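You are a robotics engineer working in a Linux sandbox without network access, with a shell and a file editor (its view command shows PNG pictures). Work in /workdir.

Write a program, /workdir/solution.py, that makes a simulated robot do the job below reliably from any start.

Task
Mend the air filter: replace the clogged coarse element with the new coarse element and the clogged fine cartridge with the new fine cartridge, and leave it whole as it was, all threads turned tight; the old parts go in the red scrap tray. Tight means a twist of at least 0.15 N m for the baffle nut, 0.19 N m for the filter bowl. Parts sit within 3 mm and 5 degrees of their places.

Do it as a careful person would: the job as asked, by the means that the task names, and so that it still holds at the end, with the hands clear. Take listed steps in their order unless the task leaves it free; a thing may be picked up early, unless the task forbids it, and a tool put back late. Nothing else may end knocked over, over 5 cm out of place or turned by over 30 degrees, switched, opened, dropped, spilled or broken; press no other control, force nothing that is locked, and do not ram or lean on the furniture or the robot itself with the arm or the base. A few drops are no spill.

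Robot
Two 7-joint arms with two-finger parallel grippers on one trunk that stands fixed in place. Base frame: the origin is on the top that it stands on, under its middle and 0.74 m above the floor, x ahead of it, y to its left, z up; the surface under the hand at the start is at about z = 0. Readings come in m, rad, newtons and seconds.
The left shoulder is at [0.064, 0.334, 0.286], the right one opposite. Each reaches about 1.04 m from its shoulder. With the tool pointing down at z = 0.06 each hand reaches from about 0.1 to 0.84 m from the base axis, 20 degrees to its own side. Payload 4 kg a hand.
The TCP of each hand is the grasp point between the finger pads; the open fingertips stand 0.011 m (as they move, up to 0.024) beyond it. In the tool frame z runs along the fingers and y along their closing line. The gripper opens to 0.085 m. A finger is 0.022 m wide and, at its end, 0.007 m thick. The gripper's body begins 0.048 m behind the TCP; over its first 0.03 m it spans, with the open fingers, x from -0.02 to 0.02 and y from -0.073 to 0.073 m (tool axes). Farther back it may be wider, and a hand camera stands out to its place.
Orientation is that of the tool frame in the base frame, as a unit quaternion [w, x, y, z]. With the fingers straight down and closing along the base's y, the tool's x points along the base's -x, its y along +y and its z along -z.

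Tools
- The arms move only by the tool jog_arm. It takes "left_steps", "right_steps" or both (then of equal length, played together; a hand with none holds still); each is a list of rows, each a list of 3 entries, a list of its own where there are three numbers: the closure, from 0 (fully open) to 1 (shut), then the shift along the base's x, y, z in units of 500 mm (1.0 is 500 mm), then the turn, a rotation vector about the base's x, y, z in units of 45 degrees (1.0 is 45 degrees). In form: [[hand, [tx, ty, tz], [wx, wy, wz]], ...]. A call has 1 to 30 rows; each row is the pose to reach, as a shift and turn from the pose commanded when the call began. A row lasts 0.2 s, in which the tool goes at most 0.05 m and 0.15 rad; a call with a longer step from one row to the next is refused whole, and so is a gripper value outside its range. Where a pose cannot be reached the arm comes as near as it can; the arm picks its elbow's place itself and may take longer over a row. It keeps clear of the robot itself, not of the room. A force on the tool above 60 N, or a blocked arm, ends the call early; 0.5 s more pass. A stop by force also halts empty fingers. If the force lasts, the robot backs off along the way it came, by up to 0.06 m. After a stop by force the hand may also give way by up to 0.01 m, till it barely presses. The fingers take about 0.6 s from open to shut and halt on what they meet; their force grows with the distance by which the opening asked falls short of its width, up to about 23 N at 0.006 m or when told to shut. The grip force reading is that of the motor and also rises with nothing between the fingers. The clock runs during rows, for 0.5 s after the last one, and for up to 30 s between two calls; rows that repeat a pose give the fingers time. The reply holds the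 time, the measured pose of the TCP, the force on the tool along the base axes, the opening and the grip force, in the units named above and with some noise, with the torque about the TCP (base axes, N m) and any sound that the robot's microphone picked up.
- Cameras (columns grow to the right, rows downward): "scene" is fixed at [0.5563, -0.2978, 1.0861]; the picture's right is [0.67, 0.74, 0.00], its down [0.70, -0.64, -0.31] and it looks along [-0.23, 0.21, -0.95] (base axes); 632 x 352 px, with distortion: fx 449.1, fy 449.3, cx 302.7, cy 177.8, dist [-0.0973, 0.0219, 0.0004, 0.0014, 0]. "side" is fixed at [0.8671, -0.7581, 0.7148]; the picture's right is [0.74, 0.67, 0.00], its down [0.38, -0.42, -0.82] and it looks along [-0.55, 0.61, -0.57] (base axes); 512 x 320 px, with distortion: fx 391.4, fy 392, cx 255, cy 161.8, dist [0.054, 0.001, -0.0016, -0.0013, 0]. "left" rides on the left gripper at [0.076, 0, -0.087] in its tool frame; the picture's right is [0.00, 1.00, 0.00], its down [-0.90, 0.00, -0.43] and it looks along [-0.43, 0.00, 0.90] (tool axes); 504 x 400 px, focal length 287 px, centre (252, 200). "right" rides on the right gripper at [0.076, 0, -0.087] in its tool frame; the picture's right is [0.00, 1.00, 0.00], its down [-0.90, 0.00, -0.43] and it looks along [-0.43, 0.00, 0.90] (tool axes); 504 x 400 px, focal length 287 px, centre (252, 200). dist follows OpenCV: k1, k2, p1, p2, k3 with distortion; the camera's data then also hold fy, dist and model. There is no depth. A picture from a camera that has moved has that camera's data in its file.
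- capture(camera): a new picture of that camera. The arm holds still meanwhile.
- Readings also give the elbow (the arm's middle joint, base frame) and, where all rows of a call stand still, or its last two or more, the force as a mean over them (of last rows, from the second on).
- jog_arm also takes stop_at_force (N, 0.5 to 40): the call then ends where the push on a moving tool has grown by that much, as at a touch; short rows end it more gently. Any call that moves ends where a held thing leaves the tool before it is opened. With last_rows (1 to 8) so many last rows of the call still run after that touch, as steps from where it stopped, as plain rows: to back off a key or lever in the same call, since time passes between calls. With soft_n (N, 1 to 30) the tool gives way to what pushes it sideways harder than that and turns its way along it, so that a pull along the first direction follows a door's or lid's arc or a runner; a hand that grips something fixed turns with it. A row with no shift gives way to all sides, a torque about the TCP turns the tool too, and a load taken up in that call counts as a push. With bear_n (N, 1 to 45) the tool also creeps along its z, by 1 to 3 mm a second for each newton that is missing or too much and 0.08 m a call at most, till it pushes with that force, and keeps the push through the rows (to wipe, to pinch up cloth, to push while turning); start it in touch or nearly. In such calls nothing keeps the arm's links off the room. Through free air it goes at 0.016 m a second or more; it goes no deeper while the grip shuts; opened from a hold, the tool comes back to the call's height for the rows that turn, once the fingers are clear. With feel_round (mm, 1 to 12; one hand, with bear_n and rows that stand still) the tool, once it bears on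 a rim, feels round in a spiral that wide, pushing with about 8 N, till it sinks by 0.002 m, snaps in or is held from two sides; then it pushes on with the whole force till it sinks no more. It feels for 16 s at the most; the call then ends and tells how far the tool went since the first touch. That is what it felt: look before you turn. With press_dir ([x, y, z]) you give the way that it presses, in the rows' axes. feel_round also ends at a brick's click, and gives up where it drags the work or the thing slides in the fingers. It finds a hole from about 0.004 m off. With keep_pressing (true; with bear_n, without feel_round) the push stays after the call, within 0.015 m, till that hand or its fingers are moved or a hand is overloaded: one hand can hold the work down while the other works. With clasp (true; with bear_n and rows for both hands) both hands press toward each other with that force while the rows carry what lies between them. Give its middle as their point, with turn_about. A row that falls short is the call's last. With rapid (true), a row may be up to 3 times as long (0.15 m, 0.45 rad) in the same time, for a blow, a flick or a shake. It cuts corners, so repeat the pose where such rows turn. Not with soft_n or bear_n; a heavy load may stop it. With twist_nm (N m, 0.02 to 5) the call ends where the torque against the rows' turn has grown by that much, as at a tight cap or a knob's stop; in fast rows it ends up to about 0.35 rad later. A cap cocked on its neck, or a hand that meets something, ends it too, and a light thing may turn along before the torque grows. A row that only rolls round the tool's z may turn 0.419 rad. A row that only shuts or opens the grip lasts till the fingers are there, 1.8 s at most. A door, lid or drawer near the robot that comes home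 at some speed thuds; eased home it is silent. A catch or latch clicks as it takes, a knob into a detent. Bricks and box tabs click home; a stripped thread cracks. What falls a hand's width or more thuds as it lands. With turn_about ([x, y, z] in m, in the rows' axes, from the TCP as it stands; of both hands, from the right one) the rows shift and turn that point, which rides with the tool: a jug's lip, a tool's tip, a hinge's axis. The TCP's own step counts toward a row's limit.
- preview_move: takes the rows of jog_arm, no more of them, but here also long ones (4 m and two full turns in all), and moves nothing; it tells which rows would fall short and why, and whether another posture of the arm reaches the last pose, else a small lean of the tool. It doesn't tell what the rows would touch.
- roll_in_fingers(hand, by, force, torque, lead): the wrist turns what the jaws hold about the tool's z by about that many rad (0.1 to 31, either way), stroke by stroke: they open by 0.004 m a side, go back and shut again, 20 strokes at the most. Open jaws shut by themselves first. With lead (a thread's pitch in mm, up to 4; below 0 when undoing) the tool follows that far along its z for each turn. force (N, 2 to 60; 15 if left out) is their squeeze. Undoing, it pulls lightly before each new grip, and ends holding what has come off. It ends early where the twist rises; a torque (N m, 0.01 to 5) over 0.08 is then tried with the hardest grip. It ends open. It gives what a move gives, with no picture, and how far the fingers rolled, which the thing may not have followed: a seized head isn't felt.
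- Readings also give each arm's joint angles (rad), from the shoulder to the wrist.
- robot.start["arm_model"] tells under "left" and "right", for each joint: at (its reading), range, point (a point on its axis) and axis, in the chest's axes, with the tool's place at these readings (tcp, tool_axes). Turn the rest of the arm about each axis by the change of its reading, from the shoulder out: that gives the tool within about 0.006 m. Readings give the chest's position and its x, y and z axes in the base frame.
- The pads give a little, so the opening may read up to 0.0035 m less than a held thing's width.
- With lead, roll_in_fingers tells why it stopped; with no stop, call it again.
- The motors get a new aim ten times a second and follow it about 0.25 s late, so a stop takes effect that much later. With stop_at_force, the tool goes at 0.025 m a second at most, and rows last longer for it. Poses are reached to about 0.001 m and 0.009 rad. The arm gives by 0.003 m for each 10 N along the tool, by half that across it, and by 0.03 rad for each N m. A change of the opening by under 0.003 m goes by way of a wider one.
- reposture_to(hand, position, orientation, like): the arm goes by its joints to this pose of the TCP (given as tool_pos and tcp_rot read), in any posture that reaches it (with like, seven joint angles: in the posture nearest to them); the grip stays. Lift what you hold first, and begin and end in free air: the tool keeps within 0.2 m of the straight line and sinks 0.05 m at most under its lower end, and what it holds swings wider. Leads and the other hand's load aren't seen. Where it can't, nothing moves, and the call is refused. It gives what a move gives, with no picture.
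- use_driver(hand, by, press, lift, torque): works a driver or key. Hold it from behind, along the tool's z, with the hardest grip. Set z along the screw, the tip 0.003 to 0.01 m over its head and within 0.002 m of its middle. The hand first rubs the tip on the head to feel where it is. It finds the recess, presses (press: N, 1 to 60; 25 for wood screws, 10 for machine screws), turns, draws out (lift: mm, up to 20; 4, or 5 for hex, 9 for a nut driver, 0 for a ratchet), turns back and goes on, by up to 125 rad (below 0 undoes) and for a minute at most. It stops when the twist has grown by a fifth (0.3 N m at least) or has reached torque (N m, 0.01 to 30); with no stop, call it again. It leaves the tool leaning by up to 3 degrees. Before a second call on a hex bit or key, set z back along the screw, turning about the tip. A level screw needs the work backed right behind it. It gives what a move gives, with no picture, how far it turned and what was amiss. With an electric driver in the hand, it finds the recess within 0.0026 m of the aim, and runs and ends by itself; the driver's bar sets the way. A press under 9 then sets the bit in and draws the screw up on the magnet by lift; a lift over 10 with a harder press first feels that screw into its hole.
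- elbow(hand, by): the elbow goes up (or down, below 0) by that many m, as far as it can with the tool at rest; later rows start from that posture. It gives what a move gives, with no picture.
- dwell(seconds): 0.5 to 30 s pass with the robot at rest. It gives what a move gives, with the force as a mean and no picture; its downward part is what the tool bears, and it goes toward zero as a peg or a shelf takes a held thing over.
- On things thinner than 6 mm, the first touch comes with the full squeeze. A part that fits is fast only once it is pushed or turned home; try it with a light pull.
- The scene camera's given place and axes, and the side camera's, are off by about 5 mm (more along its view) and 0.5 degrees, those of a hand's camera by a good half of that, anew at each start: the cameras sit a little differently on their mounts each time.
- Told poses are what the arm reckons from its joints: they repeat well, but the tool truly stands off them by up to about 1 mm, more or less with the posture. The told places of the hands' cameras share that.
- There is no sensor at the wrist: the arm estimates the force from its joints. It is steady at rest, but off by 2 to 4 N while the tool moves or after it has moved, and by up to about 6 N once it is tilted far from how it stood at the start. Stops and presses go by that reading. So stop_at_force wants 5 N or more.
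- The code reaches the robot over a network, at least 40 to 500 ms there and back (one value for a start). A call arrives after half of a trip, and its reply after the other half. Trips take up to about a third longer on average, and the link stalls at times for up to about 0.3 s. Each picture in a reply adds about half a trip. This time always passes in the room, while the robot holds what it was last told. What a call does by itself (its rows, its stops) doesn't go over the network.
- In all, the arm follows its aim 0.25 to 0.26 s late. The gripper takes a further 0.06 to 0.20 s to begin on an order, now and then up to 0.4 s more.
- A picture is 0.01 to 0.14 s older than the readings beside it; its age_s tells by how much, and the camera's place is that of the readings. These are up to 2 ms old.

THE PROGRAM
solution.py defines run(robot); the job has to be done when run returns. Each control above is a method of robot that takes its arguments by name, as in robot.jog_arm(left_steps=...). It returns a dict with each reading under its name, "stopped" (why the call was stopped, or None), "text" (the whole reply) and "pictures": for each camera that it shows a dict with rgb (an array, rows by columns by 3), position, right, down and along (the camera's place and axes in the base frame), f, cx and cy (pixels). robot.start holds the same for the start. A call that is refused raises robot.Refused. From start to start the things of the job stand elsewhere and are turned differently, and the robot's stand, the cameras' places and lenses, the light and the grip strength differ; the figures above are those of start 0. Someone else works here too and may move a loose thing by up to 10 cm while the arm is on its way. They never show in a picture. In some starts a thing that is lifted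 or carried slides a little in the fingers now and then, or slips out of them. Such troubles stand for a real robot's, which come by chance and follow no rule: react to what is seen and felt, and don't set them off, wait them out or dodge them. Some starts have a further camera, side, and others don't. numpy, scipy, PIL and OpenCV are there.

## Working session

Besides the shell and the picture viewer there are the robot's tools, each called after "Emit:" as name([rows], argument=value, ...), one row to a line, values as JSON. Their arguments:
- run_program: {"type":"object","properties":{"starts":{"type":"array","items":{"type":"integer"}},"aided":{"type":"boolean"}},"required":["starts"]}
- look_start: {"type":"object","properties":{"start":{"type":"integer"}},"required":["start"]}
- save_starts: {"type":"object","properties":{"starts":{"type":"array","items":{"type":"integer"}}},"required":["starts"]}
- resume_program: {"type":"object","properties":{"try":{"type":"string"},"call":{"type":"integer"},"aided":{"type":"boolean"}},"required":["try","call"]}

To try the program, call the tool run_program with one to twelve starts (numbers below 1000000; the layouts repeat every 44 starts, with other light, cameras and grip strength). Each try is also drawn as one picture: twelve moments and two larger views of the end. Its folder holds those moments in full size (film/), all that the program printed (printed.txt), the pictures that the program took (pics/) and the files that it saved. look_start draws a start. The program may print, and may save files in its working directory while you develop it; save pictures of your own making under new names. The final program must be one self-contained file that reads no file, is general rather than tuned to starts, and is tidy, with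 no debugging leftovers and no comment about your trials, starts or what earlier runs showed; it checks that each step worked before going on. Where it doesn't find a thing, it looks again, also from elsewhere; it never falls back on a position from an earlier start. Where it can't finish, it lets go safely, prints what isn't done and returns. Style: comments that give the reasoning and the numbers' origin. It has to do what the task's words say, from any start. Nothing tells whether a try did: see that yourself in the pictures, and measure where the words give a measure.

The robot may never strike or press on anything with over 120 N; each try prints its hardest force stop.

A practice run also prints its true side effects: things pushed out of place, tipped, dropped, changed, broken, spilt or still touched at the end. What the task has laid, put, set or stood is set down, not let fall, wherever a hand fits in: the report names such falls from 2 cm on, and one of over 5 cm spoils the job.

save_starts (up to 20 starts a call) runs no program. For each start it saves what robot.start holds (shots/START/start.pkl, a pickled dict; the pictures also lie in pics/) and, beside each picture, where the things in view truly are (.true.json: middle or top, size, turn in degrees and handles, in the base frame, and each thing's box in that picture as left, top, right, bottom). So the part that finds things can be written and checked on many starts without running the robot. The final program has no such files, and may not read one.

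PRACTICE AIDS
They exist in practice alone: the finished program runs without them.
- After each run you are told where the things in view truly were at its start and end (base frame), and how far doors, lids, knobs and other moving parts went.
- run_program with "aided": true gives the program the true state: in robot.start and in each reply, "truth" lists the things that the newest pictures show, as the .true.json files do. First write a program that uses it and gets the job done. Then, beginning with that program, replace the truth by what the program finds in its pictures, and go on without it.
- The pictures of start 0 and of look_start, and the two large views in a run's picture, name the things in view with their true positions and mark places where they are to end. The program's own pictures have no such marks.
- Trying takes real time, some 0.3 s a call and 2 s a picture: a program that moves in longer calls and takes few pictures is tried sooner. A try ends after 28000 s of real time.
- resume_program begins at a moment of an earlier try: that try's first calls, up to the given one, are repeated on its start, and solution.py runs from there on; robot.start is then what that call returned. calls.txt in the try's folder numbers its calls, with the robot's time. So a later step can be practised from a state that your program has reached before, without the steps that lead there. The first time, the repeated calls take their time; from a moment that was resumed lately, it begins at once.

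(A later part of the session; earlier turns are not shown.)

```bash
cd /workdir; ls; wc -l src/*; cat build.sh; cat src/a_head.py
```

```text
build.sh
cam.py
core.py
lay.py
lib0.py
mos.py
ov.py
ov2.py
pics
runs
shots
solution.py
src
start0
stat.py
t_cls.py
t_head.py
t_part.py
t_scene.py
v
  264 src/a_head.py
  278 src/b_vision.py
  288 src/c_motion.py
  347 src/d_room.py
  560 src/e_job.py
 1737 total
#!/bin/bash
# build.sh [devfile]
cd /workdir; cat src/a_head.py src/b_vision.py src/c_motion.py src/d_room.py src/e_job.py > core.py; cp core.py solution.py
for f in "$@"; do cat $f >> solution.py; done
python -c "import ast;ast.parse(open('solution.py').read())"; wc -l solution.py
"""Service a two-stage air filter with a two-armed robot.

The fixed cameras give a rough map of the bench, a hand camera refines each place just before the
hand goes there, and touch gives the last millimetre. All lengths are in metres, all angles in
radians. The sizes of parts, furniture and robot were measured in pictures and by touch.
"""
import itertools
from dataclasses import dataclass, field

import cv2
import numpy as np
from scipy.sparse.csgraph import dijkstra
from scipy.spatial.transform import Rotation

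UP = np.array([0.0, 0.0, 1.0])
TURN = 2 * np.pi
FULL_OPENING = 0.085

PLATE = np.array([0.125, 0.055, 0.005])     # half length, half width, thickness
STATION_OFFSET = 0.052                      # from the plate's middle to either filter
HOUSING_TOP = 0.062
TRAY = np.array([0.085, 0.065, 0.035])      # half length, half width, height
TRAY_FLOOR = 0.004
LEAFLET = np.array([0.21, 0.153, 0.265])    # half width, how far its face leans back, height


@dataclass(frozen=True)
class Kind:
    """What a kind of part is like. All are round, so a foot point and an axis give their pose."""
    radius: float
    height: float
    width: float            # the opening that the fingers read when they hold it
    grip: float             # the TCP's height above its foot when it is held
    seat: float             # its foot's height when it is fitted
    shape: tuple            # the cylinders that a camera sees: (radius, from, to)
    pitch: float = 0.0      # of its thread, if it has one
    travel: float = 0.0     # from where the thread takes to where it is home
    twists: tuple = ()      # tightening torques in N m: the one aimed at, then ones that will do


# The fingertips reach 0.023 m past the TCP. The grips keep them above the bench for the flat nut,
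# above the neck for the inserts and above the collar for a bowl. Of the clear bowls only the collar
# and the drain plug show. The twists are twice what the job asks, then a fifth more than it asks.
BOWL = Kind(0.0255, 0.094, 0.0485, 0.054, HOUSING_TOP, ((0.0255, 0, 0.018), (0.007, 0.075, 0.087)),
            0.002, 0.004, (0.38, 0.3, 0.23))
NUT = Kind(0.0155, 0.013, 0.0307, 0.0265, 0.096, ((0.0155, 0, 0.013),),
           0.001, 0.006, (0.3, 0.24, 0.18))
ELEMENT = Kind(0.013, 0.034, 0.0257, 0.04, HOUSING_TOP, ((0.013, 0, 0.034),))
CARTRIDGE = Kind(0.014, 0.055, 0.028, 0.044, HOUSING_TOP, ((0.014, 0, 0.055),))


@dataclass(eq=False)
class Part:
    name: str
    kind: Kind
    colours: tuple              # the one that tells it apart, then any other that it has
    station: "Station"
    place: str                  # "filter", "bench", "hand", "tray" or "lost"
    foot: np.ndarray = None     # for a lost part, where it was last known to be
    axis: np.ndarray = field(default_factory=UP.copy)
    rise: float = 0.0           # how far up its thread the turns so far should have brought it
    misses: list = field(default_factory=list)      # places where it seemed to be, and was not

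    @property
    def middle(self):
        return self.foot + self.axis * self.kind.height / 2

    @property
    def upright(self):
        return self.axis[2] > 0.9


@dataclass(eq=False)
class Station:
    """One of the two filters on the plate."""
    side: int                   # the end of the plate that it is on
    pin: tuple                  # radius and top of the stud or spigot in its middle
    centre: np.ndarray = None
    arm: "Arm" = None


class Setback(Exception):
    """A step did not work; the caller may try again in another way."""


# ------------------------------------------------------------------------------------ geometry

def rotation(vector):
    return Rotation.from_rotvec(vector).as_matrix()


def rotation_vector(matrix):
    return Rotation.from_matrix(matrix).as_rotvec()


def spin(angle):
    """Rotation (or a stack of rotations) about the vertical."""
    return rotation(np.multiply.outer(angle, UP))


def hand_rotation(yaw, lean=0.0):
    """Fingers down, closing along a level line; a positive lean raises the camera's side."""
    return spin(yaw) @ np.diag([-1.0, 1.0, -1.0]) @ rotation(np.multiply.outer(lean, [0, 1.0, 0]))


def unit(vector):
    return vector / np.maximum(np.linalg.norm(vector, axis=-1, keepdims=True), 1e-9)


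def frame_along(axis):
    """A right-handed frame whose z is the given axis."""
    side = unit(np.cross(UP if abs(axis[2]) < 0.9 else [1.0, 0, 0], axis))
    return np.stack([side, np.cross(axis, side), axis], axis=1)


def grid(*ranges):
    return np.array(list(itertools.product(*ranges)), float)


def at_height(point, height):
    return np.array([point[0], point[1], height])


def placed(poses, points):
    """Points given in a thing's own frame, for each of its poses (x, y, yaw) on the bench."""
    poses = np.atleast_2d(poses)
    shift = np.pad(poses[:, :2], ((0, 0), (0, 1)))
    return np.atleast_2d(points) @ spin(poses[:, 2]).transpose(0, 2, 1) + shift[:, None]


def rectangle(half_x, half_y, height, count=12):
    along = np.linspace(-1, 1, count)
    rim = np.vstack([grid(along, (-1, 1)), grid((-1, 1), along[1:-1])])
    return np.column_stack([rim * [half_x, half_y], np.full(len(rim), height)])


def climb(score, start, step, halvings=4):
    """Pattern search for the best score near start. Returns the score and where it is."""
    best, step = np.array(start, float), np.array(step, float)
    moves = grid(*[(0, -1, 1) if size else (0,) for size in step])
    for _ in range(halvings + 1):
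        for _ in range(12):
            scores = score(best + moves * step)
            choice = np.argmax(scores)
            best += moves[choice] * step
            if choice == 0:
                break
        step /= 2
    return scores[choice], best


class Chain:
    """One arm's kinematics, for many postures at once."""

    def __init__(self, start, side):
        model = start["arm_model"][side]
        chest, origin = np.array(start["chest axes"]).T, np.array(start["chest position"])
        self.zero = np.array(model["at"])
        self.low, self.high = np.array(model["range"]).T
        self.points = np.array(model["point"]) @ chest.T + origin
        self.axes = unit(np.array(model["axis"]) @ chest.T)
        self.tcp = chest @ model["tcp"] + origin
        self.rot = rotation(rotation_vector(chest @ np.array(model["tool_axes"]).T))
        self.skews = [np.cross(np.eye(3), axis) for axis in self.axes]

    def forward(self, joints):
        """The TCP, the tool's axes, and each joint's point and axis."""
        change = (np.atleast_2d(joints) - self.zero)[:, :, None, None]
        rot, shift = np.tile(np.eye(3), (len(change), 1, 1)), np.zeros((len(change), 3))
        points, axes = [], []
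        for k, skew in enumerate(self.skews):
            points.append(rot @ self.points[k] + shift)
            axes.append(rot @ self.axes[k])
            rot = rot @ (np.eye(3) + np.sin(change[:, k]) * skew
                         + (1 - np.cos(change[:, k])) * (skew @ skew))
            shift = points[-1] - rot @ self.points[k]
        return rot @ self.tcp + shift, rot @ self.rot, np.stack(points, 1), np.stack(axes, 1)

    def inverse(self, pos, rot, near=None):
        """Joint angles for tool poses, NaN where there are none.

        The third joint, which swings the elbow, is held: at zero (elbow up) or as in near.
        """
        pos, rot = np.reshape(pos, (-1, 3)), np.reshape(rot, (-1, 3, 3))
        count = max(len(pos), len(rot))
        pos, rot = np.broadcast_to(pos, (count, 3)), np.broadcast_to(rot, (count, 3, 3))
        if near is None:
            joints = np.tile([0, 0.6, 0, 1.8, 0, 0.74, 0], (count, 1))
            out = pos - 0.3 * rot[:, :, 2] - self.points[0]
            joints[:, 0] = np.arctan2(out[:, 1], out[:, 0]) * np.sign(self.axes[0, 2])
            twist = self.forward(joints)[1].transpose(0, 2, 1) @ rot
            sense = np.sign(self.axes[6] @ self.rot[:, 2])
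            joints[:, 6] = sense * np.arctan2(twist[:, 1, 0] - twist[:, 0, 1],
                                              twist[:, 0, 0] + twist[:, 1, 1])
        else:
            joints = np.array(np.broadcast_to(near, (count, 7)))
        for _ in range(25):
            tcp, tool, points, axes = self.forward(joints)
            error = np.hstack([pos - tcp, 0.3 * rotation_vector(rot @ tool.transpose(0, 2, 1))])
            if np.abs(error).max() < 1e-4:
                break
            slopes = np.concatenate([np.cross(axes, tcp[:, None] - points), 0.3 * axes], axis=2)
            slopes[:, 2] = 0
            step = np.linalg.solve(slopes @ slopes.transpose(0, 2, 1) + 1e-4 * np.eye(7),
                                   slopes @ error[..., None])[..., 0]
            joints += step / np.maximum(1, 2 * np.abs(step).max(axis=1, keepdims=True))
        if near is None:
            joints = (joints + np.pi) % TURN - np.pi
        joints[np.abs(error).max(axis=1) > 1e-3] = np.nan
        return joints

    def usable(self, joints, slack=1.0):
        """Whether postures keep off the joints' ends.

        The wrist's roll gets the widest berth: near its end the arm swings the elbow out instead.
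        """
        berth = slack * np.array([0.15, 0.1, 0, 0.03, 0.9, 0.1, 0.6])
        stretch = slack * np.array([0, 0, 0, 0.2, 0, 0, 0])
        return ((joints > self.low + berth + stretch) & (joints < self.high - berth)).all(axis=-1)


def hand_balls(opening):
    """The hand as balls (x, y, z, radius) in the tool frame; the first twelve are the fingers."""
    tip = np.interp(opening, [0.03, 0.05, 0.07, 0.085], [0.023, 0.0205, 0.016, 0.011])
    knuckle = np.interp(opening, [0, 0.085], [0.032, 0.075])
    sides = (-1, 1)
    balls = [(x * 0.006, y * (opening / 2 + 0.0065), tip - back, 0.0065)
             for back in (0.006, 0.018, 0.030) for x in sides for y in sides]
    balls += [(x * 0.007, y * (reach - 0.014), z, 0.014) for x in sides for y in sides
              for reach, z in ((knuckle, -0.028), (knuckle / 2 + 0.036, -0.052), (0.068, -0.076))]
    balls += [(0, y * 0.02, -0.068, 0.022) for y in sides]                          # palm
    balls += [(0, 0, z, 0.04) for z in (-0.115, -0.15, -0.19, -0.23, -0.27)]        # body
    balls += [(0.08, 0, -0.095, 0.023), (0.05, 0, -0.1, 0.02), (-0.04, 0, -0.097, 0.023)]  # camera
    balls += [(0.056, y, -0.15, 0.026) for y in (-0.025, 0, 0.025)]                 # wrist camera
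    return np.array(balls)


def link_balls(points):
    """Centres and radii of balls along the upper arm and the forearm."""
    share = np.linspace(0, 1, 8)[:, None]
    upper = points[:, None, 1] + share[1:] * (points[:, None, 3] - points[:, None, 1])
    fore = points[:, None, 3] + share[1:] * (points[:, None, 5] - points[:, None, 3])
    return np.concatenate([upper, fore], axis=1), np.repeat([0.06, 0.055], 7)


def arm_balls(chain, joints, on_hand):
    """Centres (for each posture) and radii of the balls on the hand, then those of the links."""
    tcp, rot, points, _ = chain.forward(joints)
    centres, radii = link_balls(points)
    hand = on_hand[:, :3] @ rot.transpose(0, 2, 1) + tcp[:, None]
    return np.concatenate([hand, centres], axis=1), np.concatenate([on_hand[:, 3], radii])


# The robot's fixed parts as rods (one end, the other end, radius): the mast's foot, bracket, pole
# and head.
MAST = [((0, 0, 0), (0, 0, 0.05), 0.05), ((-0.09, 0, 0.095), (0.05, 0, 0.095), 0.035),
        ((0, 0, 0.11), (-0.155, 0, 0.74), 0.022), ((-0.15, 0, 0.78), (-0.12, 0, 0.86), 0.05)]


def column(chain):
    """An arm's column and shoulder, as rods."""
    shoulder = at_height(chain.points[0], chain.points[1, 2])
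    return [(at_height(shoulder, 0), shoulder, 0.048), (shoulder - 0.05 * UP, shoulder, 0.064)]
```

```bash
cd /workdir; cat src/b_vision.py
```

```text
# -------------------------------------------------------------------------------------- vision

def ramp(value, zero, one):
    return np.clip((value - zero) / (one - zero), 0, 1)


class View:
    """A picture, sorted into colours, with the camera that took it."""

    def __init__(self, picture):
        self.position = np.array(picture["position"], float)
        self.axes = np.array([picture[name] for name in ("right", "down", "along")], float)
        self.focal = np.array([picture["f"], picture.get("fy", picture["f"])])
        self.centre = np.array([picture["cx"], picture["cy"]])
        self.lens = np.array(picture.get("dist", np.zeros(5)), float)
        self.logs = np.log(cv2.GaussianBlur(picture["rgb"].astype(np.float32), (0, 0), 0.7) + 4)
        self.open = np.ones(self.logs.shape[:2], np.float32)    # 0 where the robot is in the way

        # The bench's blue paint is the reference for white and for brightness. Against grey it
        # has 0.26 less red and 0.23 more blue than green, in logarithms.
        red, green, blue = np.moveaxis(self.logs, 2, 0)
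        red, blue = red - green, blue - green
        paint = (blue - red > 0.28) & (blue > 0.06) & (green > 3.6)
        if paint.sum() > 500:
            red = red - np.median(red[paint]) - 0.26
            blue = blue - np.median(blue[paint]) + 0.23
        light = green - np.median(green[paint] if paint.sum() > 500 else green)
        cool = blue - red
        grey = ramp(np.hypot(red, blue + 0.04), 0.26, 0.16)
        crimson = ramp(red, 0.1, 0.45) * ramp(red + blue, -0.1, 0.1)
        self.colours = {
            "bench": ramp(cool, 0.2, 0.36) * ramp(blue, 0.02, 0.1) * ramp(light, -1.1, -0.8),
            "orange": ramp(blue, -0.1, -0.5) * ramp(red + blue, -0.05, -0.3) * ramp(red, -0.1, 0),
            "red": crimson,
            "paper": grey * ramp(light, -0.1, 0.15),
            "white": grey * ramp(light, -0.45, -0.15),
            "green": ramp(red, -0.12, -0.35) * ramp(blue, 0.02, -0.15),
            "brown": ramp(cool, -0.1, -0.4) * ramp(light, 0.1, -0.1) * (1 - crimson),
            "blue": ramp(cool, 0.62, 0.9) * ramp(blue, 0.15, 0.3),
            "dark": ramp(light, -0.2, -0.5) * ramp(np.abs(cool), 0.42, 0.25),
        }
        self.light = light

    def project(self, points):
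        local = (points - self.position) @ self.axes.T
        flat = local[..., :2] / np.maximum(local[..., 2:], 0.01)
        x, y = flat[..., 0], flat[..., 1]
        k1, k2, p1, p2, k3 = self.lens
        r2 = np.minimum(x * x + y * y, 2.0)     # the lens model holds only inside the picture
        gain = 1 + r2 * (k1 + r2 * (k2 + r2 * k3))
        bent = np.stack([x * gain + 2 * p1 * x * y + p2 * (r2 + 2 * x * x),
                         y * gain + 2 * p2 * x * y + p1 * (r2 + 2 * y * y)], axis=-1)
        return bent * self.focal + self.centre

    def ground(self, pixels, height=0.0):
        """Where the rays through these pixels meet a level plane."""
        flat = (np.reshape(pixels, (-1, 1, 2)) - self.centre) / self.focal
        flat = cv2.undistortPoints(flat, np.eye(3), self.lens)[:, 0]
        rays = np.column_stack([flat, np.ones(len(flat))]) @ self.axes
        reach = (height - self.position[2]) / np.minimum(rays[:, 2:], -0.05)
        return self.position + rays * reach

    def read(self, image, points):
        """An image's values at points in space; zero outside of the picture."""
        pixels = np.clip(self.project(points), -9, 9999).astype(np.float32)
        flat = pixels.reshape(-1, pixels.shape[-2], 2)
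        values = np.vstack([cv2.remap(image, flat[k:k + 30000], None, cv2.INTER_LINEAR)
                            for k in range(0, len(flat), 30000)])
        return values.reshape(pixels.shape[:-1] + image.shape[2:])

    def share(self, colour, points):
        """The share of the points that are seen to have this colour."""
        return self.read(self.colours[colour] * self.open, points).mean(axis=-1)

    def hide_robot(self, centres, radii):
        """Marks what these balls cover. The robot is grey and black, so colours stay in view."""
        depths = (centres - self.position) @ self.axes[2]
        for pixel, depth, radius in zip(self.project(centres), depths, radii):
            if depth > radius and np.abs(pixel).max() < 3000:
                size = int(self.focal[0] * radius / depth) + 2
                cv2.circle(self.open, tuple(map(int, pixel)), size, 0, -1)
        vivid = np.max([self.colours[name] for name in ("bench", "orange", "red", "green")], axis=0)
        self.open[(vivid > 0.9) & (self.light > -0.9)] = 1

    def hide_hull(self, corners):
        pixels = np.clip(self.project(corners), -3000, 3000).astype(np.int32)
        cv2.fillConvexPoly(self.open, cv2.convexHull(pixels), 0)

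    def blobs(self, colour, height, least, most, gap=1):
        """Middles of the patches of a colour whose areas, at that height, lie between two sizes."""
        mask = (self.colours[colour] * self.open > 0.5).astype(np.uint8)
        mask = cv2.morphologyEx(mask, cv2.MORPH_CLOSE, np.ones((gap, gap), np.uint8))
        _, _, stats, pixels = cv2.connectedComponentsWithStats(mask)
        if len(pixels) < 2:
            return np.zeros((0, 3))
        points = self.ground(pixels[1:], height)
        scale = (points - self.position) @ self.axes[2] / self.focal[0]
        areas = stats[1:, cv2.CC_STAT_AREA] * scale ** 2
        return points[(areas > least) & (areas < most)]


def best_pose(score, seeds, reach):
    """The best pose (x, y, yaw) within reach of any seed, with its score."""
    around = np.arange(-reach, reach + 0.005, 0.012)
    offsets = grid(around, around, np.arange(0, np.pi, np.pi / 18))
    results = [(0.0, None)]
    for seed in seeds:
        poses = offsets + at_height(seed, 0)
        results += [climb(score, pose, (0.006, 0.006, 0.08), 5)
                    for pose in poses[np.argsort(-score(poses))[:3]]]
    return max(results, key=lambda result: result[0])


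def plate_score(view, bands):
    """Scores poses by an orange rim with the bench just outside and grey housings inside."""
    inner, outer = (np.vstack([rectangle(*(PLATE[:2] + side * band), PLATE[2]) for band in bands])
                    for side in (-1, 1))
    housings = rectangle(0.07, 0.022, HOUSING_TOP, 6)
    contrast = (view.colours["orange"] - view.colours["bench"]) * view.open
    return lambda poses: (view.read(contrast, placed(poses, inner)).mean(axis=-1)
                          - view.read(contrast, placed(poses, outer)).mean(axis=-1)
                          - view.share("orange", placed(poses, housings))) / 2


def fit_plate(view, pose):
    """The plate's pose as this view has it, from a rough one. None if too little of it shows."""
    around = np.arange(-0.024, 0.025, 0.008)
    poses = pose + grid(around, around, [0])
    rough = poses[np.argmax(plate_score(view, (0.006, 0.014))(poses))]
    pixel = np.linalg.norm(at_height(pose, 0) - view.position) / view.focal[0]
    score, pose = climb(plate_score(view, (1.5 * pixel, 3 * pixel)), rough, (0.004, 0.004, 0.03), 5)
    return pose if score > 0.3 else None


def nut_vote(view, plate):
    """Above zero if the blue nut shows on the plate's first filter, below zero on its second."""
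    top = grid(*[np.linspace(-0.011, 0.011, 5)] * 2, [NUT.seat + NUT.height])
    first, second = (placed(plate, top + [side * STATION_OFFSET, 0, 0]) for side in (-1, 1))
    cool = np.clip(view.logs[..., 2] - view.logs[..., 0], 0, 1)
    shown = view.read(view.open, first) * view.read(view.open, second)
    return ((view.read(cool, first) - view.read(cool, second)) * shown).mean()


def find_plate(views):
    """The plate's pose, with its x pointing from the coarse filter to the fine one."""
    found = [best_pose(plate_score(view, (0.006, 0.014)), view.blobs("orange", 0, 0.002, 0.04, 5),
                       0.072) for view in views]
    score, pose = max(found, key=lambda result: result[0])
    if score < 0.45:
        return None
    fits = [(view, fit_plate(view, pose)) for view in views]
    vote = sum(nut_vote(view, fit) for view, fit in fits if fit is not None)
    return pose + [0, 0, np.pi * (vote < 0)] if abs(vote) > 0.15 else None


def find_tray(views):
    def score(view):
        inner, outer = (rectangle(*(TRAY[:2] + band), TRAY[2]) for band in (-0.007, 0.006))
        beside = rectangle(*(TRAY[:2] + 0.006), 0)
        floor = rectangle(0.04, 0.03, TRAY[2], 4)

        def value(poses):
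            # Where a wall's outside shows, the red reaches past the rim but not past the foot.
            spill = np.minimum(*(view.read(view.colours["red"], placed(poses, ring))
                                 for ring in (outer, beside))).mean(axis=-1)
            return (view.share("red", placed(poses, np.vstack([inner, floor]))) - spill
                    - view.share("bench", placed(poses, inner)))
        return value

    found = [best_pose(score(view), view.blobs("red", TRAY[2], 0.002, 0.05, 3), 0.048)
             for view in views]
    score, pose = max(found, key=lambda result: result[0])
    return pose if score > 0.45 else None


def leaflet_face(across, up):
    """Points on the leaflet's face, from the middle of its lower edge; 1 is its rim."""
    return grid(across, up)[:, [0, 1, 1]] * LEAFLET


def find_leaflet(views, plate):
    """The leaflet is a sheet that hides the bench, with bench before and beside it."""
    face = leaflet_face(np.linspace(-0.96, 0.96, 12), np.linspace(0.03, 0.97, 8))
    rim = np.vstack([leaflet_face(np.linspace(-0.96, 0.96, 16), [0.03]),
                     leaflet_face((-0.96, 0.96), np.linspace(0.03, 0.97, 8))])
    beside = np.vstack([grid(np.linspace(-0.2, 0.2, 16), [-0.01], [0]),
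                        leaflet_face((-1.05, 1.05), np.linspace(0.03, 0.97, 8))])

    def score(poses):
        return sum(view.share("paper", placed(poses, np.vstack([face, rim])))
                   - 3 * view.share("bench", placed(poses, np.vstack([face, rim])))
                   + view.share("bench", placed(poses, beside)) for view in views)

    # It stands beside the filter and faces it, so that whoever works there can read it.
    offsets = grid(np.arange(-0.3, 0.31, 0.03), np.arange(0.06, 0.42, 0.03),
                   np.arange(-0.6, 0.61, 0.15))
    poses = np.column_stack([placed(plate, offsets * [1, 1, 0])[0, :, :2], offsets[:, 2] + plate[2]])
    found = [climb(score, pose, (0.015, 0.015, 0.07)) for pose in poses[np.argsort(-score(poses))[:5]]]
    score, pose = max(found, key=lambda result: result[0])
    return pose if score > 0.6 else None


def bench_points(view):
    """Points of the bench's top that a picture shows. Specks and the dark blue sign are left out."""
    mask = (view.colours["bench"] * view.open > 0.9) & (view.light > -0.45)
    mask = cv2.morphologyEx(mask.astype(np.uint8), cv2.MORPH_OPEN, np.ones((11, 11), np.uint8))
    pixels = 3 * np.argwhere(mask[::3, ::3])[:, ::-1]
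    return view.ground(pixels) if len(pixels) else np.zeros((0, 3))


def outline(view, anchors, axes, shape, grow):
    """Points round the silhouettes of cylinders that are grown (or shrunk) all round."""
    eye = unit(view.position - anchors)
    side = unit(np.cross(axes, eye))
    front = np.cross(side, axes)
    facing = np.sign((axes * eye).sum(axis=1))[:, None]
    points = []
    for radius, low, high in shape:
        # The camera's side of a cylinder is outlined by its far end, the other side by its near end.
        count = 2 * int(radius / 0.0013)
        angles = np.r_[(np.arange(count) + 0.5) * TURN / count, 0, 0, 0, np.pi, np.pi, np.pi]
        ends = np.r_[-np.sign(np.sin(angles[:count])), -0.6, 0, 0.6, -0.6, 0, 0.6] * facing
        along = (low + high) / 2 + ends * ((high - low) / 2 + grow)
        ring = np.cos(angles)[:, None] * side[:, None] + np.sin(angles)[:, None] * front[:, None]
        points.append(anchors[:, None] + along[..., None] * axes[:, None] + (radius + grow) * ring)
    return np.concatenate(points, axis=1)


def find_part(view, part, seeds):
    """The best fit near the seeds, which lie on what carries it: its score, foot and axis."""
    kind = part.kind
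    anchor = np.mean(kind.shape[0][1:])
    shape = [(radius, low - anchor, high - anchor) for radius, low, high in kind.shape]
    layers = np.dstack([view.logs, np.max([view.colours[name] for name in part.colours], axis=0)])
    ground = np.max([view.colours[name] for name in ("bench", "red", "orange")], axis=0)

    def pose_of(poses, level, lying):
        axes = spin(poses[:, 2])[:, :, 0] if lying else np.tile(UP, (len(poses), 1))
        height = level + (kind.radius if lying else anchor)
        return np.column_stack([poses[:, :2], np.full(len(poses), height)]), axes

    def score(poses, level, lying, band):
        # Its own colours just inside of the outline and not outside, and a sharp change across it.
        inner, outer = (outline(view, *pose_of(poses, level, lying), shape, grow)
                        for grow in (-band, band))
        seen = view.read(view.open, inner) * view.read(view.open, outer)
        change = view.read(layers, inner) - view.read(layers, outer)
        evidence = change[..., 3] + np.tanh(np.linalg.norm(change[..., :3], axis=-1) / 0.5)
        return (evidence * seen).mean(axis=1) / np.maximum(seen.mean(axis=1), 0.8) / 2

    best = 0.0, None, None
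    for seed, lying in itertools.product(seeds, (False, True)):
        band = max(0.0012, 1.4 * np.linalg.norm(seed - view.position) / view.focal[0])
        around = np.linspace(-0.018, 0.018, 10)
        headings = np.arange(0, TURN if len(shape) > 1 else np.pi, np.pi / 12) if lying else [0]
        poses = grid(around, around, headings) + at_height(seed, 0)
        rough = poses[np.argmax(score(poses, seed[2], lying, max(band, 0.0022)))]
        value, pose = climb(lambda poses: score(poses, seed[2], lying, band), rough,
                            (0.002, 0.002, 0.12 * lying), 3)
        middle, axis = pose_of(pose[None], seed[2], lying)
        inner, outer = (outline(view, middle, axis, shape[:1], grow) for grow in (-band, 2 * band))
        value *= (ramp(view.read(view.colours[part.colours[0]], inner).mean(), 0, 0.05)
                  * ramp(view.read(ground, outer).mean(), 0.1, 0.6))
        # From some sides a standing and a lying part look alike; then it stays as it was.
        value -= 0.06 * (lying == (abs(part.axis[2]) > 0.5))
        if value > best[0]:
            best = value, middle[0] - anchor * axis[0], axis[0]
    return best


def part_seeds(view, part, level):
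    """Patches that have the part's colour and are not too large or too small for it."""
    radius, low, high = part.kind.shape[0]
    area = 2 * radius * (high - low) + np.pi * radius ** 2
    height = (low + high) / 2
    return view.blobs(part.colours[0], level + height, 0.03 * area, 2.5 * area, 3) - height * UP
```

```bash
cd /workdir; cat src/c_motion.py
```

```text
# -------------------------------------------------------------------------------------- solids
# A solid is (middle, axes, half sizes, padding, whether its cross section is round).

def box(middle, half, axes, pad):
    return middle, axes, half, pad, False


def rod(one, other, radius):
    one, other = np.array(one, float), np.array(other, float)
    half = (0, 0, np.linalg.norm(other - one) / 2)
    return (one + other) / 2, frame_along(unit(other - one)), half, radius, False


def drum(foot, axis, radius, height, pad):
    return foot + axis * height / 2, frame_along(axis), (radius, radius, height / 2), pad, True


def gaps(solids, centres, radii):
    """Each ball's distance to the nearest solid; below zero inside of one."""
    middle, axes, half, pad, is_round = (np.array(item, np.float32) for item in zip(*solids))
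    points = np.reshape(centres, (-1, 3)).astype(np.float32)
    x, y, z = (np.abs(points @ axes[:, :, k].T - (middle * axes[:, :, k]).sum(axis=1))
               for k in range(3))
    is_round = is_round > 0
    x[:, is_round] = np.hypot(x[:, is_round], y[:, is_round])
    y[:, is_round] = 0
    x, y, z = x - half[:, 0], y - half[:, 1], z - half[:, 2]
    outside = np.sqrt(np.maximum(x, 0) ** 2 + np.maximum(y, 0) ** 2 + np.maximum(z, 0) ** 2)
    inside = np.minimum(np.maximum(np.maximum(x, y), z), 0)
    return (outside + inside - pad).min(axis=1).reshape(np.shape(centres)[:-1]) - radii


def part_balls(kind, foot, axis):
    """A held part as three rings of balls."""
    size = min(kind.radius / 3, kind.height / 2)
    angle, height = grid(np.arange(6) * TURN / 6, np.linspace(size, kind.height - size, 3)).T
    ring = kind.radius - size
    local = np.column_stack([ring * np.cos(angle), ring * np.sin(angle), height])
    return np.column_stack([local @ frame_along(axis).T + foot, np.full(len(local), size)])


def route(chain, start, goal, on_hand, clearance, laden):
    """Postures that lead from start to goal with room to spare, or None.

    This is a lazy road map in joint space: the cheapest way through a set of postures is tested leg
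    by leg, and legs that fail are struck out. A load is carried low, so that it cannot fall far.
    """
    ends = np.array([start, goal])
    end_balls = arm_balls(chain, ends, on_hand)[0]
    end_gaps = clearance(ends)

    def free(joints):
        # Two centimetres of room are wanted; less will do close to an end that has less itself.
        balls = arm_balls(chain, joints, on_hand)[0]
        away = np.linalg.norm(balls[:, None] - end_balls, axis=-1).max(axis=-1)
        return clearance(joints) > np.minimum(0.02, (end_gaps + 0.2 * away).min(axis=1)) - 0.003

    def leg_free(one, other):
        balls = arm_balls(chain, np.linspace(one, other, 5), on_hand)[0]
        length = np.linalg.norm(np.diff(balls, axis=0), axis=-1).sum(axis=0).max()
        return free(np.linspace(one, other, int(length / 0.02) + 3)).all()

    if leg_free(start, goal):
        return [goal]
    pos, rot = chain.forward(ends)[:2]
    raised = [chain.inverse(pos + lift * UP, rot, ends)
              for lift in (0.03, 0.06, 0.09, 0.13, 0.18, 0.25)]
    chance = np.random.default_rng(0)
    nodes, verdicts = ends, {}
    for count in (0, 60, 200):
        wobble = chance.normal(size=(count, 7)) * [0.4, 0.3, 0, 0.35, 0, 0.15, 0.7]
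        wobble[:, 5] -= wobble[:, 1] + wobble[:, 3]     # keeps the tool about as upright as it was
        fresh = start + chance.random((count, 1)) * (goal - start) + wobble
        fresh = fresh if count else np.vstack(raised)
        fresh = fresh[chain.usable(fresh, 0.7)]
        nodes = np.vstack([nodes, fresh[free(fresh)]]) if len(fresh) else nodes
        tcp = chain.forward(nodes)[0]
        length = np.linalg.norm(tcp[:, None] - tcp, axis=-1)
        cost = (length * (1 + (4 * (tcp[:, None, 2] + tcp[:, 2]) if laden else 0))
                + 0.1 * np.linalg.norm(nodes[:, None] - nodes, axis=-1) + 0.01)
        for (one, other), verdict in verdicts.items():
            if not verdict:
                cost[one, other] = cost[other, one] = 0
        for _ in range(400):
            before = dijkstra(cost, indices=1, return_predecessors=True)[1]
            if before[0] < 0:
                break
            path = [0]
            while path[-1] != 1:
                path.append(before[path[-1]])
            for one, other in zip(path, path[1:]):
                if (one, other) not in verdicts:
                    verdicts[one, other] = leg_free(nodes[one], nodes[other])
                if not verdicts[one, other]:
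                    cost[one, other] = cost[other, one] = 0
                    break
            else:
                return list(nodes[path[1:]])
    return None


# ----------------------------------------------------------------------------------------- arm

class Slipped(Setback):
    """The fingers have lost what they held."""


class Arm:
    """One arm, moved to poses in the base frame."""

    def __init__(self, robot, side, readings):
        self.robot, self.side, self.readings = robot, side, readings
        self.chain = Chain(robot.start, side)
        self.closure = np.clip(1 - self.opening / FULL_OPENING, 0, 1)
        self.part = None            # what the fingers hold
        self.hold = None            # its foot and axis in the tool frame
        self.aim = self.pos, self.rot

    @property
    def pos(self):
        return np.array(self.readings[self.side + "_tool_pos"])

    @property
    def rot(self):
        return Rotation.from_quat(np.roll(self.readings[self.side + "_tcp_rot"], -1)).as_matrix()

    @property
    def joints(self):
        return np.array(self.readings[self.side + "_joint angles"])

    @property
    def opening(self):
        return self.readings[self.side + "_opening"]

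    @property
    def foot(self):
        """Where the foot of the held part is."""
        return self.pos + self.rot @ self.hold[0]

    def on_hand(self):
        """Balls on the hand as it is now, and on its load."""
        balls = hand_balls(self.opening)
        return np.vstack([balls, part_balls(self.part.kind, *self.hold)]) if self.part else balls

    def solids(self):
        """The moving links as they stand, for the other arm to keep clear of."""
        points = self.chain.forward(self.joints)[2][0]
        tip, knuckles, wrist = (self.pos - back * self.rot[:, 2] for back in (0.02, 0.13, 0.31))
        return [rod(points[1], points[3], 0.075), rod(points[3], points[5], 0.07),
                rod(wrist, knuckles, 0.06),
                box(knuckles + 0.03 * self.rot[:, 0], (0.07, 0.05, 0.04), self.rot, 0.015),
                box(tip - 0.02 * self.rot[:, 2], (0.02, 0.075, 0.06), self.rot, 0.015)]

    def clearance(self, joints, on_hand, solids):
        """For each posture, the room left to the solids and the height above the bench."""
        centres, radii = arm_balls(self.chain, joints, on_hand)
        hand = slice(len(on_hand))
        own = gaps(column(self.chain), centres[:, hand], radii[hand]).min(axis=1)
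        return (np.minimum(gaps(solids, centres, radii).min(axis=1), own - 0.005),
                (centres[..., 2] - radii).min(axis=1))

    def call(self, tool, expected=None, **arguments):
        """Runs a tool that moves, and tells whether it ended at the expected kind of stop."""
        try:
            reply = getattr(self.robot, tool)(**arguments)
        except self.robot.Refused as refusal:
            raise Setback(f"{tool} was refused: {refusal}")
        self.readings.update(reply)
        stopped = reply["stopped"]
        if stopped or tool != "jog_arm":
            self.aim = self.pos, self.rot
        if self.part and ("left the tool" in (stopped or "") or self.opening < self.part.kind.width / 2):
            raise Slipped(f"the {self.part.name} slipped out of the fingers")
        if stopped and not (expected and expected in stopped):
            raise Setback(stopped)
        return bool(stopped)

    def send(self, rows, expected=None, **options):
        """Plays rows of (closure, position, rotation). The robot wants them relative to its aim."""
        pos, rot = self.aim
        steps = [[float(closure), ((to_pos - pos) / 0.5).tolist(),
                  (rotation_vector(to_rot @ rot.T) / (np.pi / 4)).tolist()]
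                 for closure, to_pos, to_rot in rows]
        self.closure, self.aim = rows[-1][0], rows[-1][1:]
        return self.call("jog_arm", expected, **{self.side + "_steps": steps}, **options)

    def follow(self, poses, **options):
        """Passes through poses, 21 to a call so that no call turns the tool near half round."""
        for first in range(0, len(poses), 21):
            if self.send([(self.closure, *pose) for pose in poses[first:first + 21]], **options):
                return True
        return False

    def line(self, pos, rot):
        """Poses on the straight way from the aim, at most 0.04 m and 0.11 rad apart."""
        from_pos, from_rot = self.aim
        shift, turn = pos - from_pos, rotation_vector(rot @ from_rot.T)
        count = int(max(np.linalg.norm(shift) / 0.04, np.linalg.norm(turn) / 0.11)) + 1
        return [(from_pos + share * shift, rotation(share * turn) @ from_rot)
                for share in np.arange(1, count + 1) / count]

    def arrive(self, pos):
        """After a move in free air: checks it, and takes the measured pose as the new aim."""
        self.aim = self.pos, self.rot
        if np.linalg.norm(self.pos - pos) > 0.008:
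            raise Setback(f"the {self.side} hand fell short of {pos.round(3)}")

    def glide(self, pos, rot=None, within=0.004):
        """Goes straight through free air, and makes up for what is missing if that matters."""
        rot = self.aim[1] if rot is None else rot
        for _ in range(3):
            self.follow(self.line(pos, rot))
            self.arrive(pos)
            tilt = np.linalg.norm(np.cross(self.rot[:, 2], rot[:, 2]))
            if np.abs(self.pos - pos).max() < within and tilt < 15 * within:
                break

    def probe(self, height, force):
        """Goes slowly up or down to a height. Tells whether a touch ended the move before that."""
        pos, rot = self.aim
        return self.follow(self.line(at_height(pos, height), rot), stop_at_force=force,
                           expected="as much as was asked")

    def drive(self, path, pos, rot):
        """Follows postures to a pose. By the joints, if the elbow has to be brought up as well."""
        joints = self.joints
        if abs(joints[2]) > 0.4 or abs(joints[4]) > 1.9:
            for posture in path:
                tcp, tool = (item[0] for item in self.chain.forward(posture)[:2])
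                self.call("reposture_to", hand=self.side, position=tcp.tolist(),
                          orientation=np.roll(Rotation.from_matrix(tool).as_quat(), 1).tolist(),
                          like=posture.tolist())
            return self.glide(pos, rot)
        dense = np.vstack([np.linspace(one, other, 100)
                           for one, other in zip([joints] + path, path)])
        tcp, tool = self.chain.forward(dense)[:2]
        tcp += np.linspace(self.aim[0] - tcp[0], pos - tcp[-1], len(tcp))   # the model's own error
        turns = np.linalg.norm(rotation_vector(tool[1:] @ tool[:-1].transpose(0, 2, 1)), axis=1)
        rows = np.cumsum(np.maximum(np.linalg.norm(np.diff(tcp, axis=0), axis=1) / 0.036, turns / 0.1))
        picks = np.searchsorted(rows, np.linspace(0, rows[-1], int(rows[-1]) + 2)[1:-1]) + 1
        self.follow([(tcp[k], tool[k]) for k in picks] + [(pos, rot)])
        self.arrive(pos)

    def rolling(self, pos, rot, angle, rise=0.0, closure=1.0):
        """Rows that roll the upright tool by an angle, rising evenly meanwhile."""
        count = int(abs(angle) / 0.41) + 1
        return [(closure, pos + share * rise * UP, spin(share * angle) @ rot)
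                for share in np.arange(1, count + 1) / count]

    def regripping(self, kind, angle, pose=None):
        """Rows that open a little, roll the hand round the part, let it settle and shut again."""
        pos, rot = pose or self.aim
        loose = 1 - (kind.width + 0.01) / FULL_OPENING
        rows = [(loose, *self.aim)] if self.closure == 1 else []
        rows += [(loose, pos, rot)] + self.rolling(pos, rot, angle, closure=loose)
        return rows + [rows[-1], (1.0, *rows[-1][1:])]

    def roll_to(self, rot):
        """The roll about the vertical from the aim to this rotation."""
        return rotation_vector(rot @ self.aim[1].T)[2]

    def press(self, force, **options):
        """Pushes along the tool with a force, and takes the push off again."""
        self.send([(1.0, *self.aim)] * 6, bear_n=force, **options)
        # The push stays in the robot's aim: the arm gives by 0.3 mm for each newton.
        self.aim = self.pos - 0.0003 * force * UP, self.aim[1]
        self.send([(1.0, self.pos, self.aim[1])])

    def open(self, width):
        self.part = None
        self.send([(1 - min(width / FULL_OPENING, 1), *self.aim)])

    def check_grip(self, part):
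        if abs(self.opening - part.kind.width) > 0.005:
            raise Setback(f"the fingers shut to {self.opening:.3f} m, not on the {part.name}")

    def shut(self, part):
        if self.closure < 1:
            self.send([(1.0, *self.aim)])
        self.check_grip(part)

    def carry(self, part, foot):
        """Notes that the fingers hold a part, and how."""
        self.part, part.place = part, "hand"
        self.hold = (foot - self.pos) @ self.rot, part.axis @ self.rot
        part.misses.clear()
```

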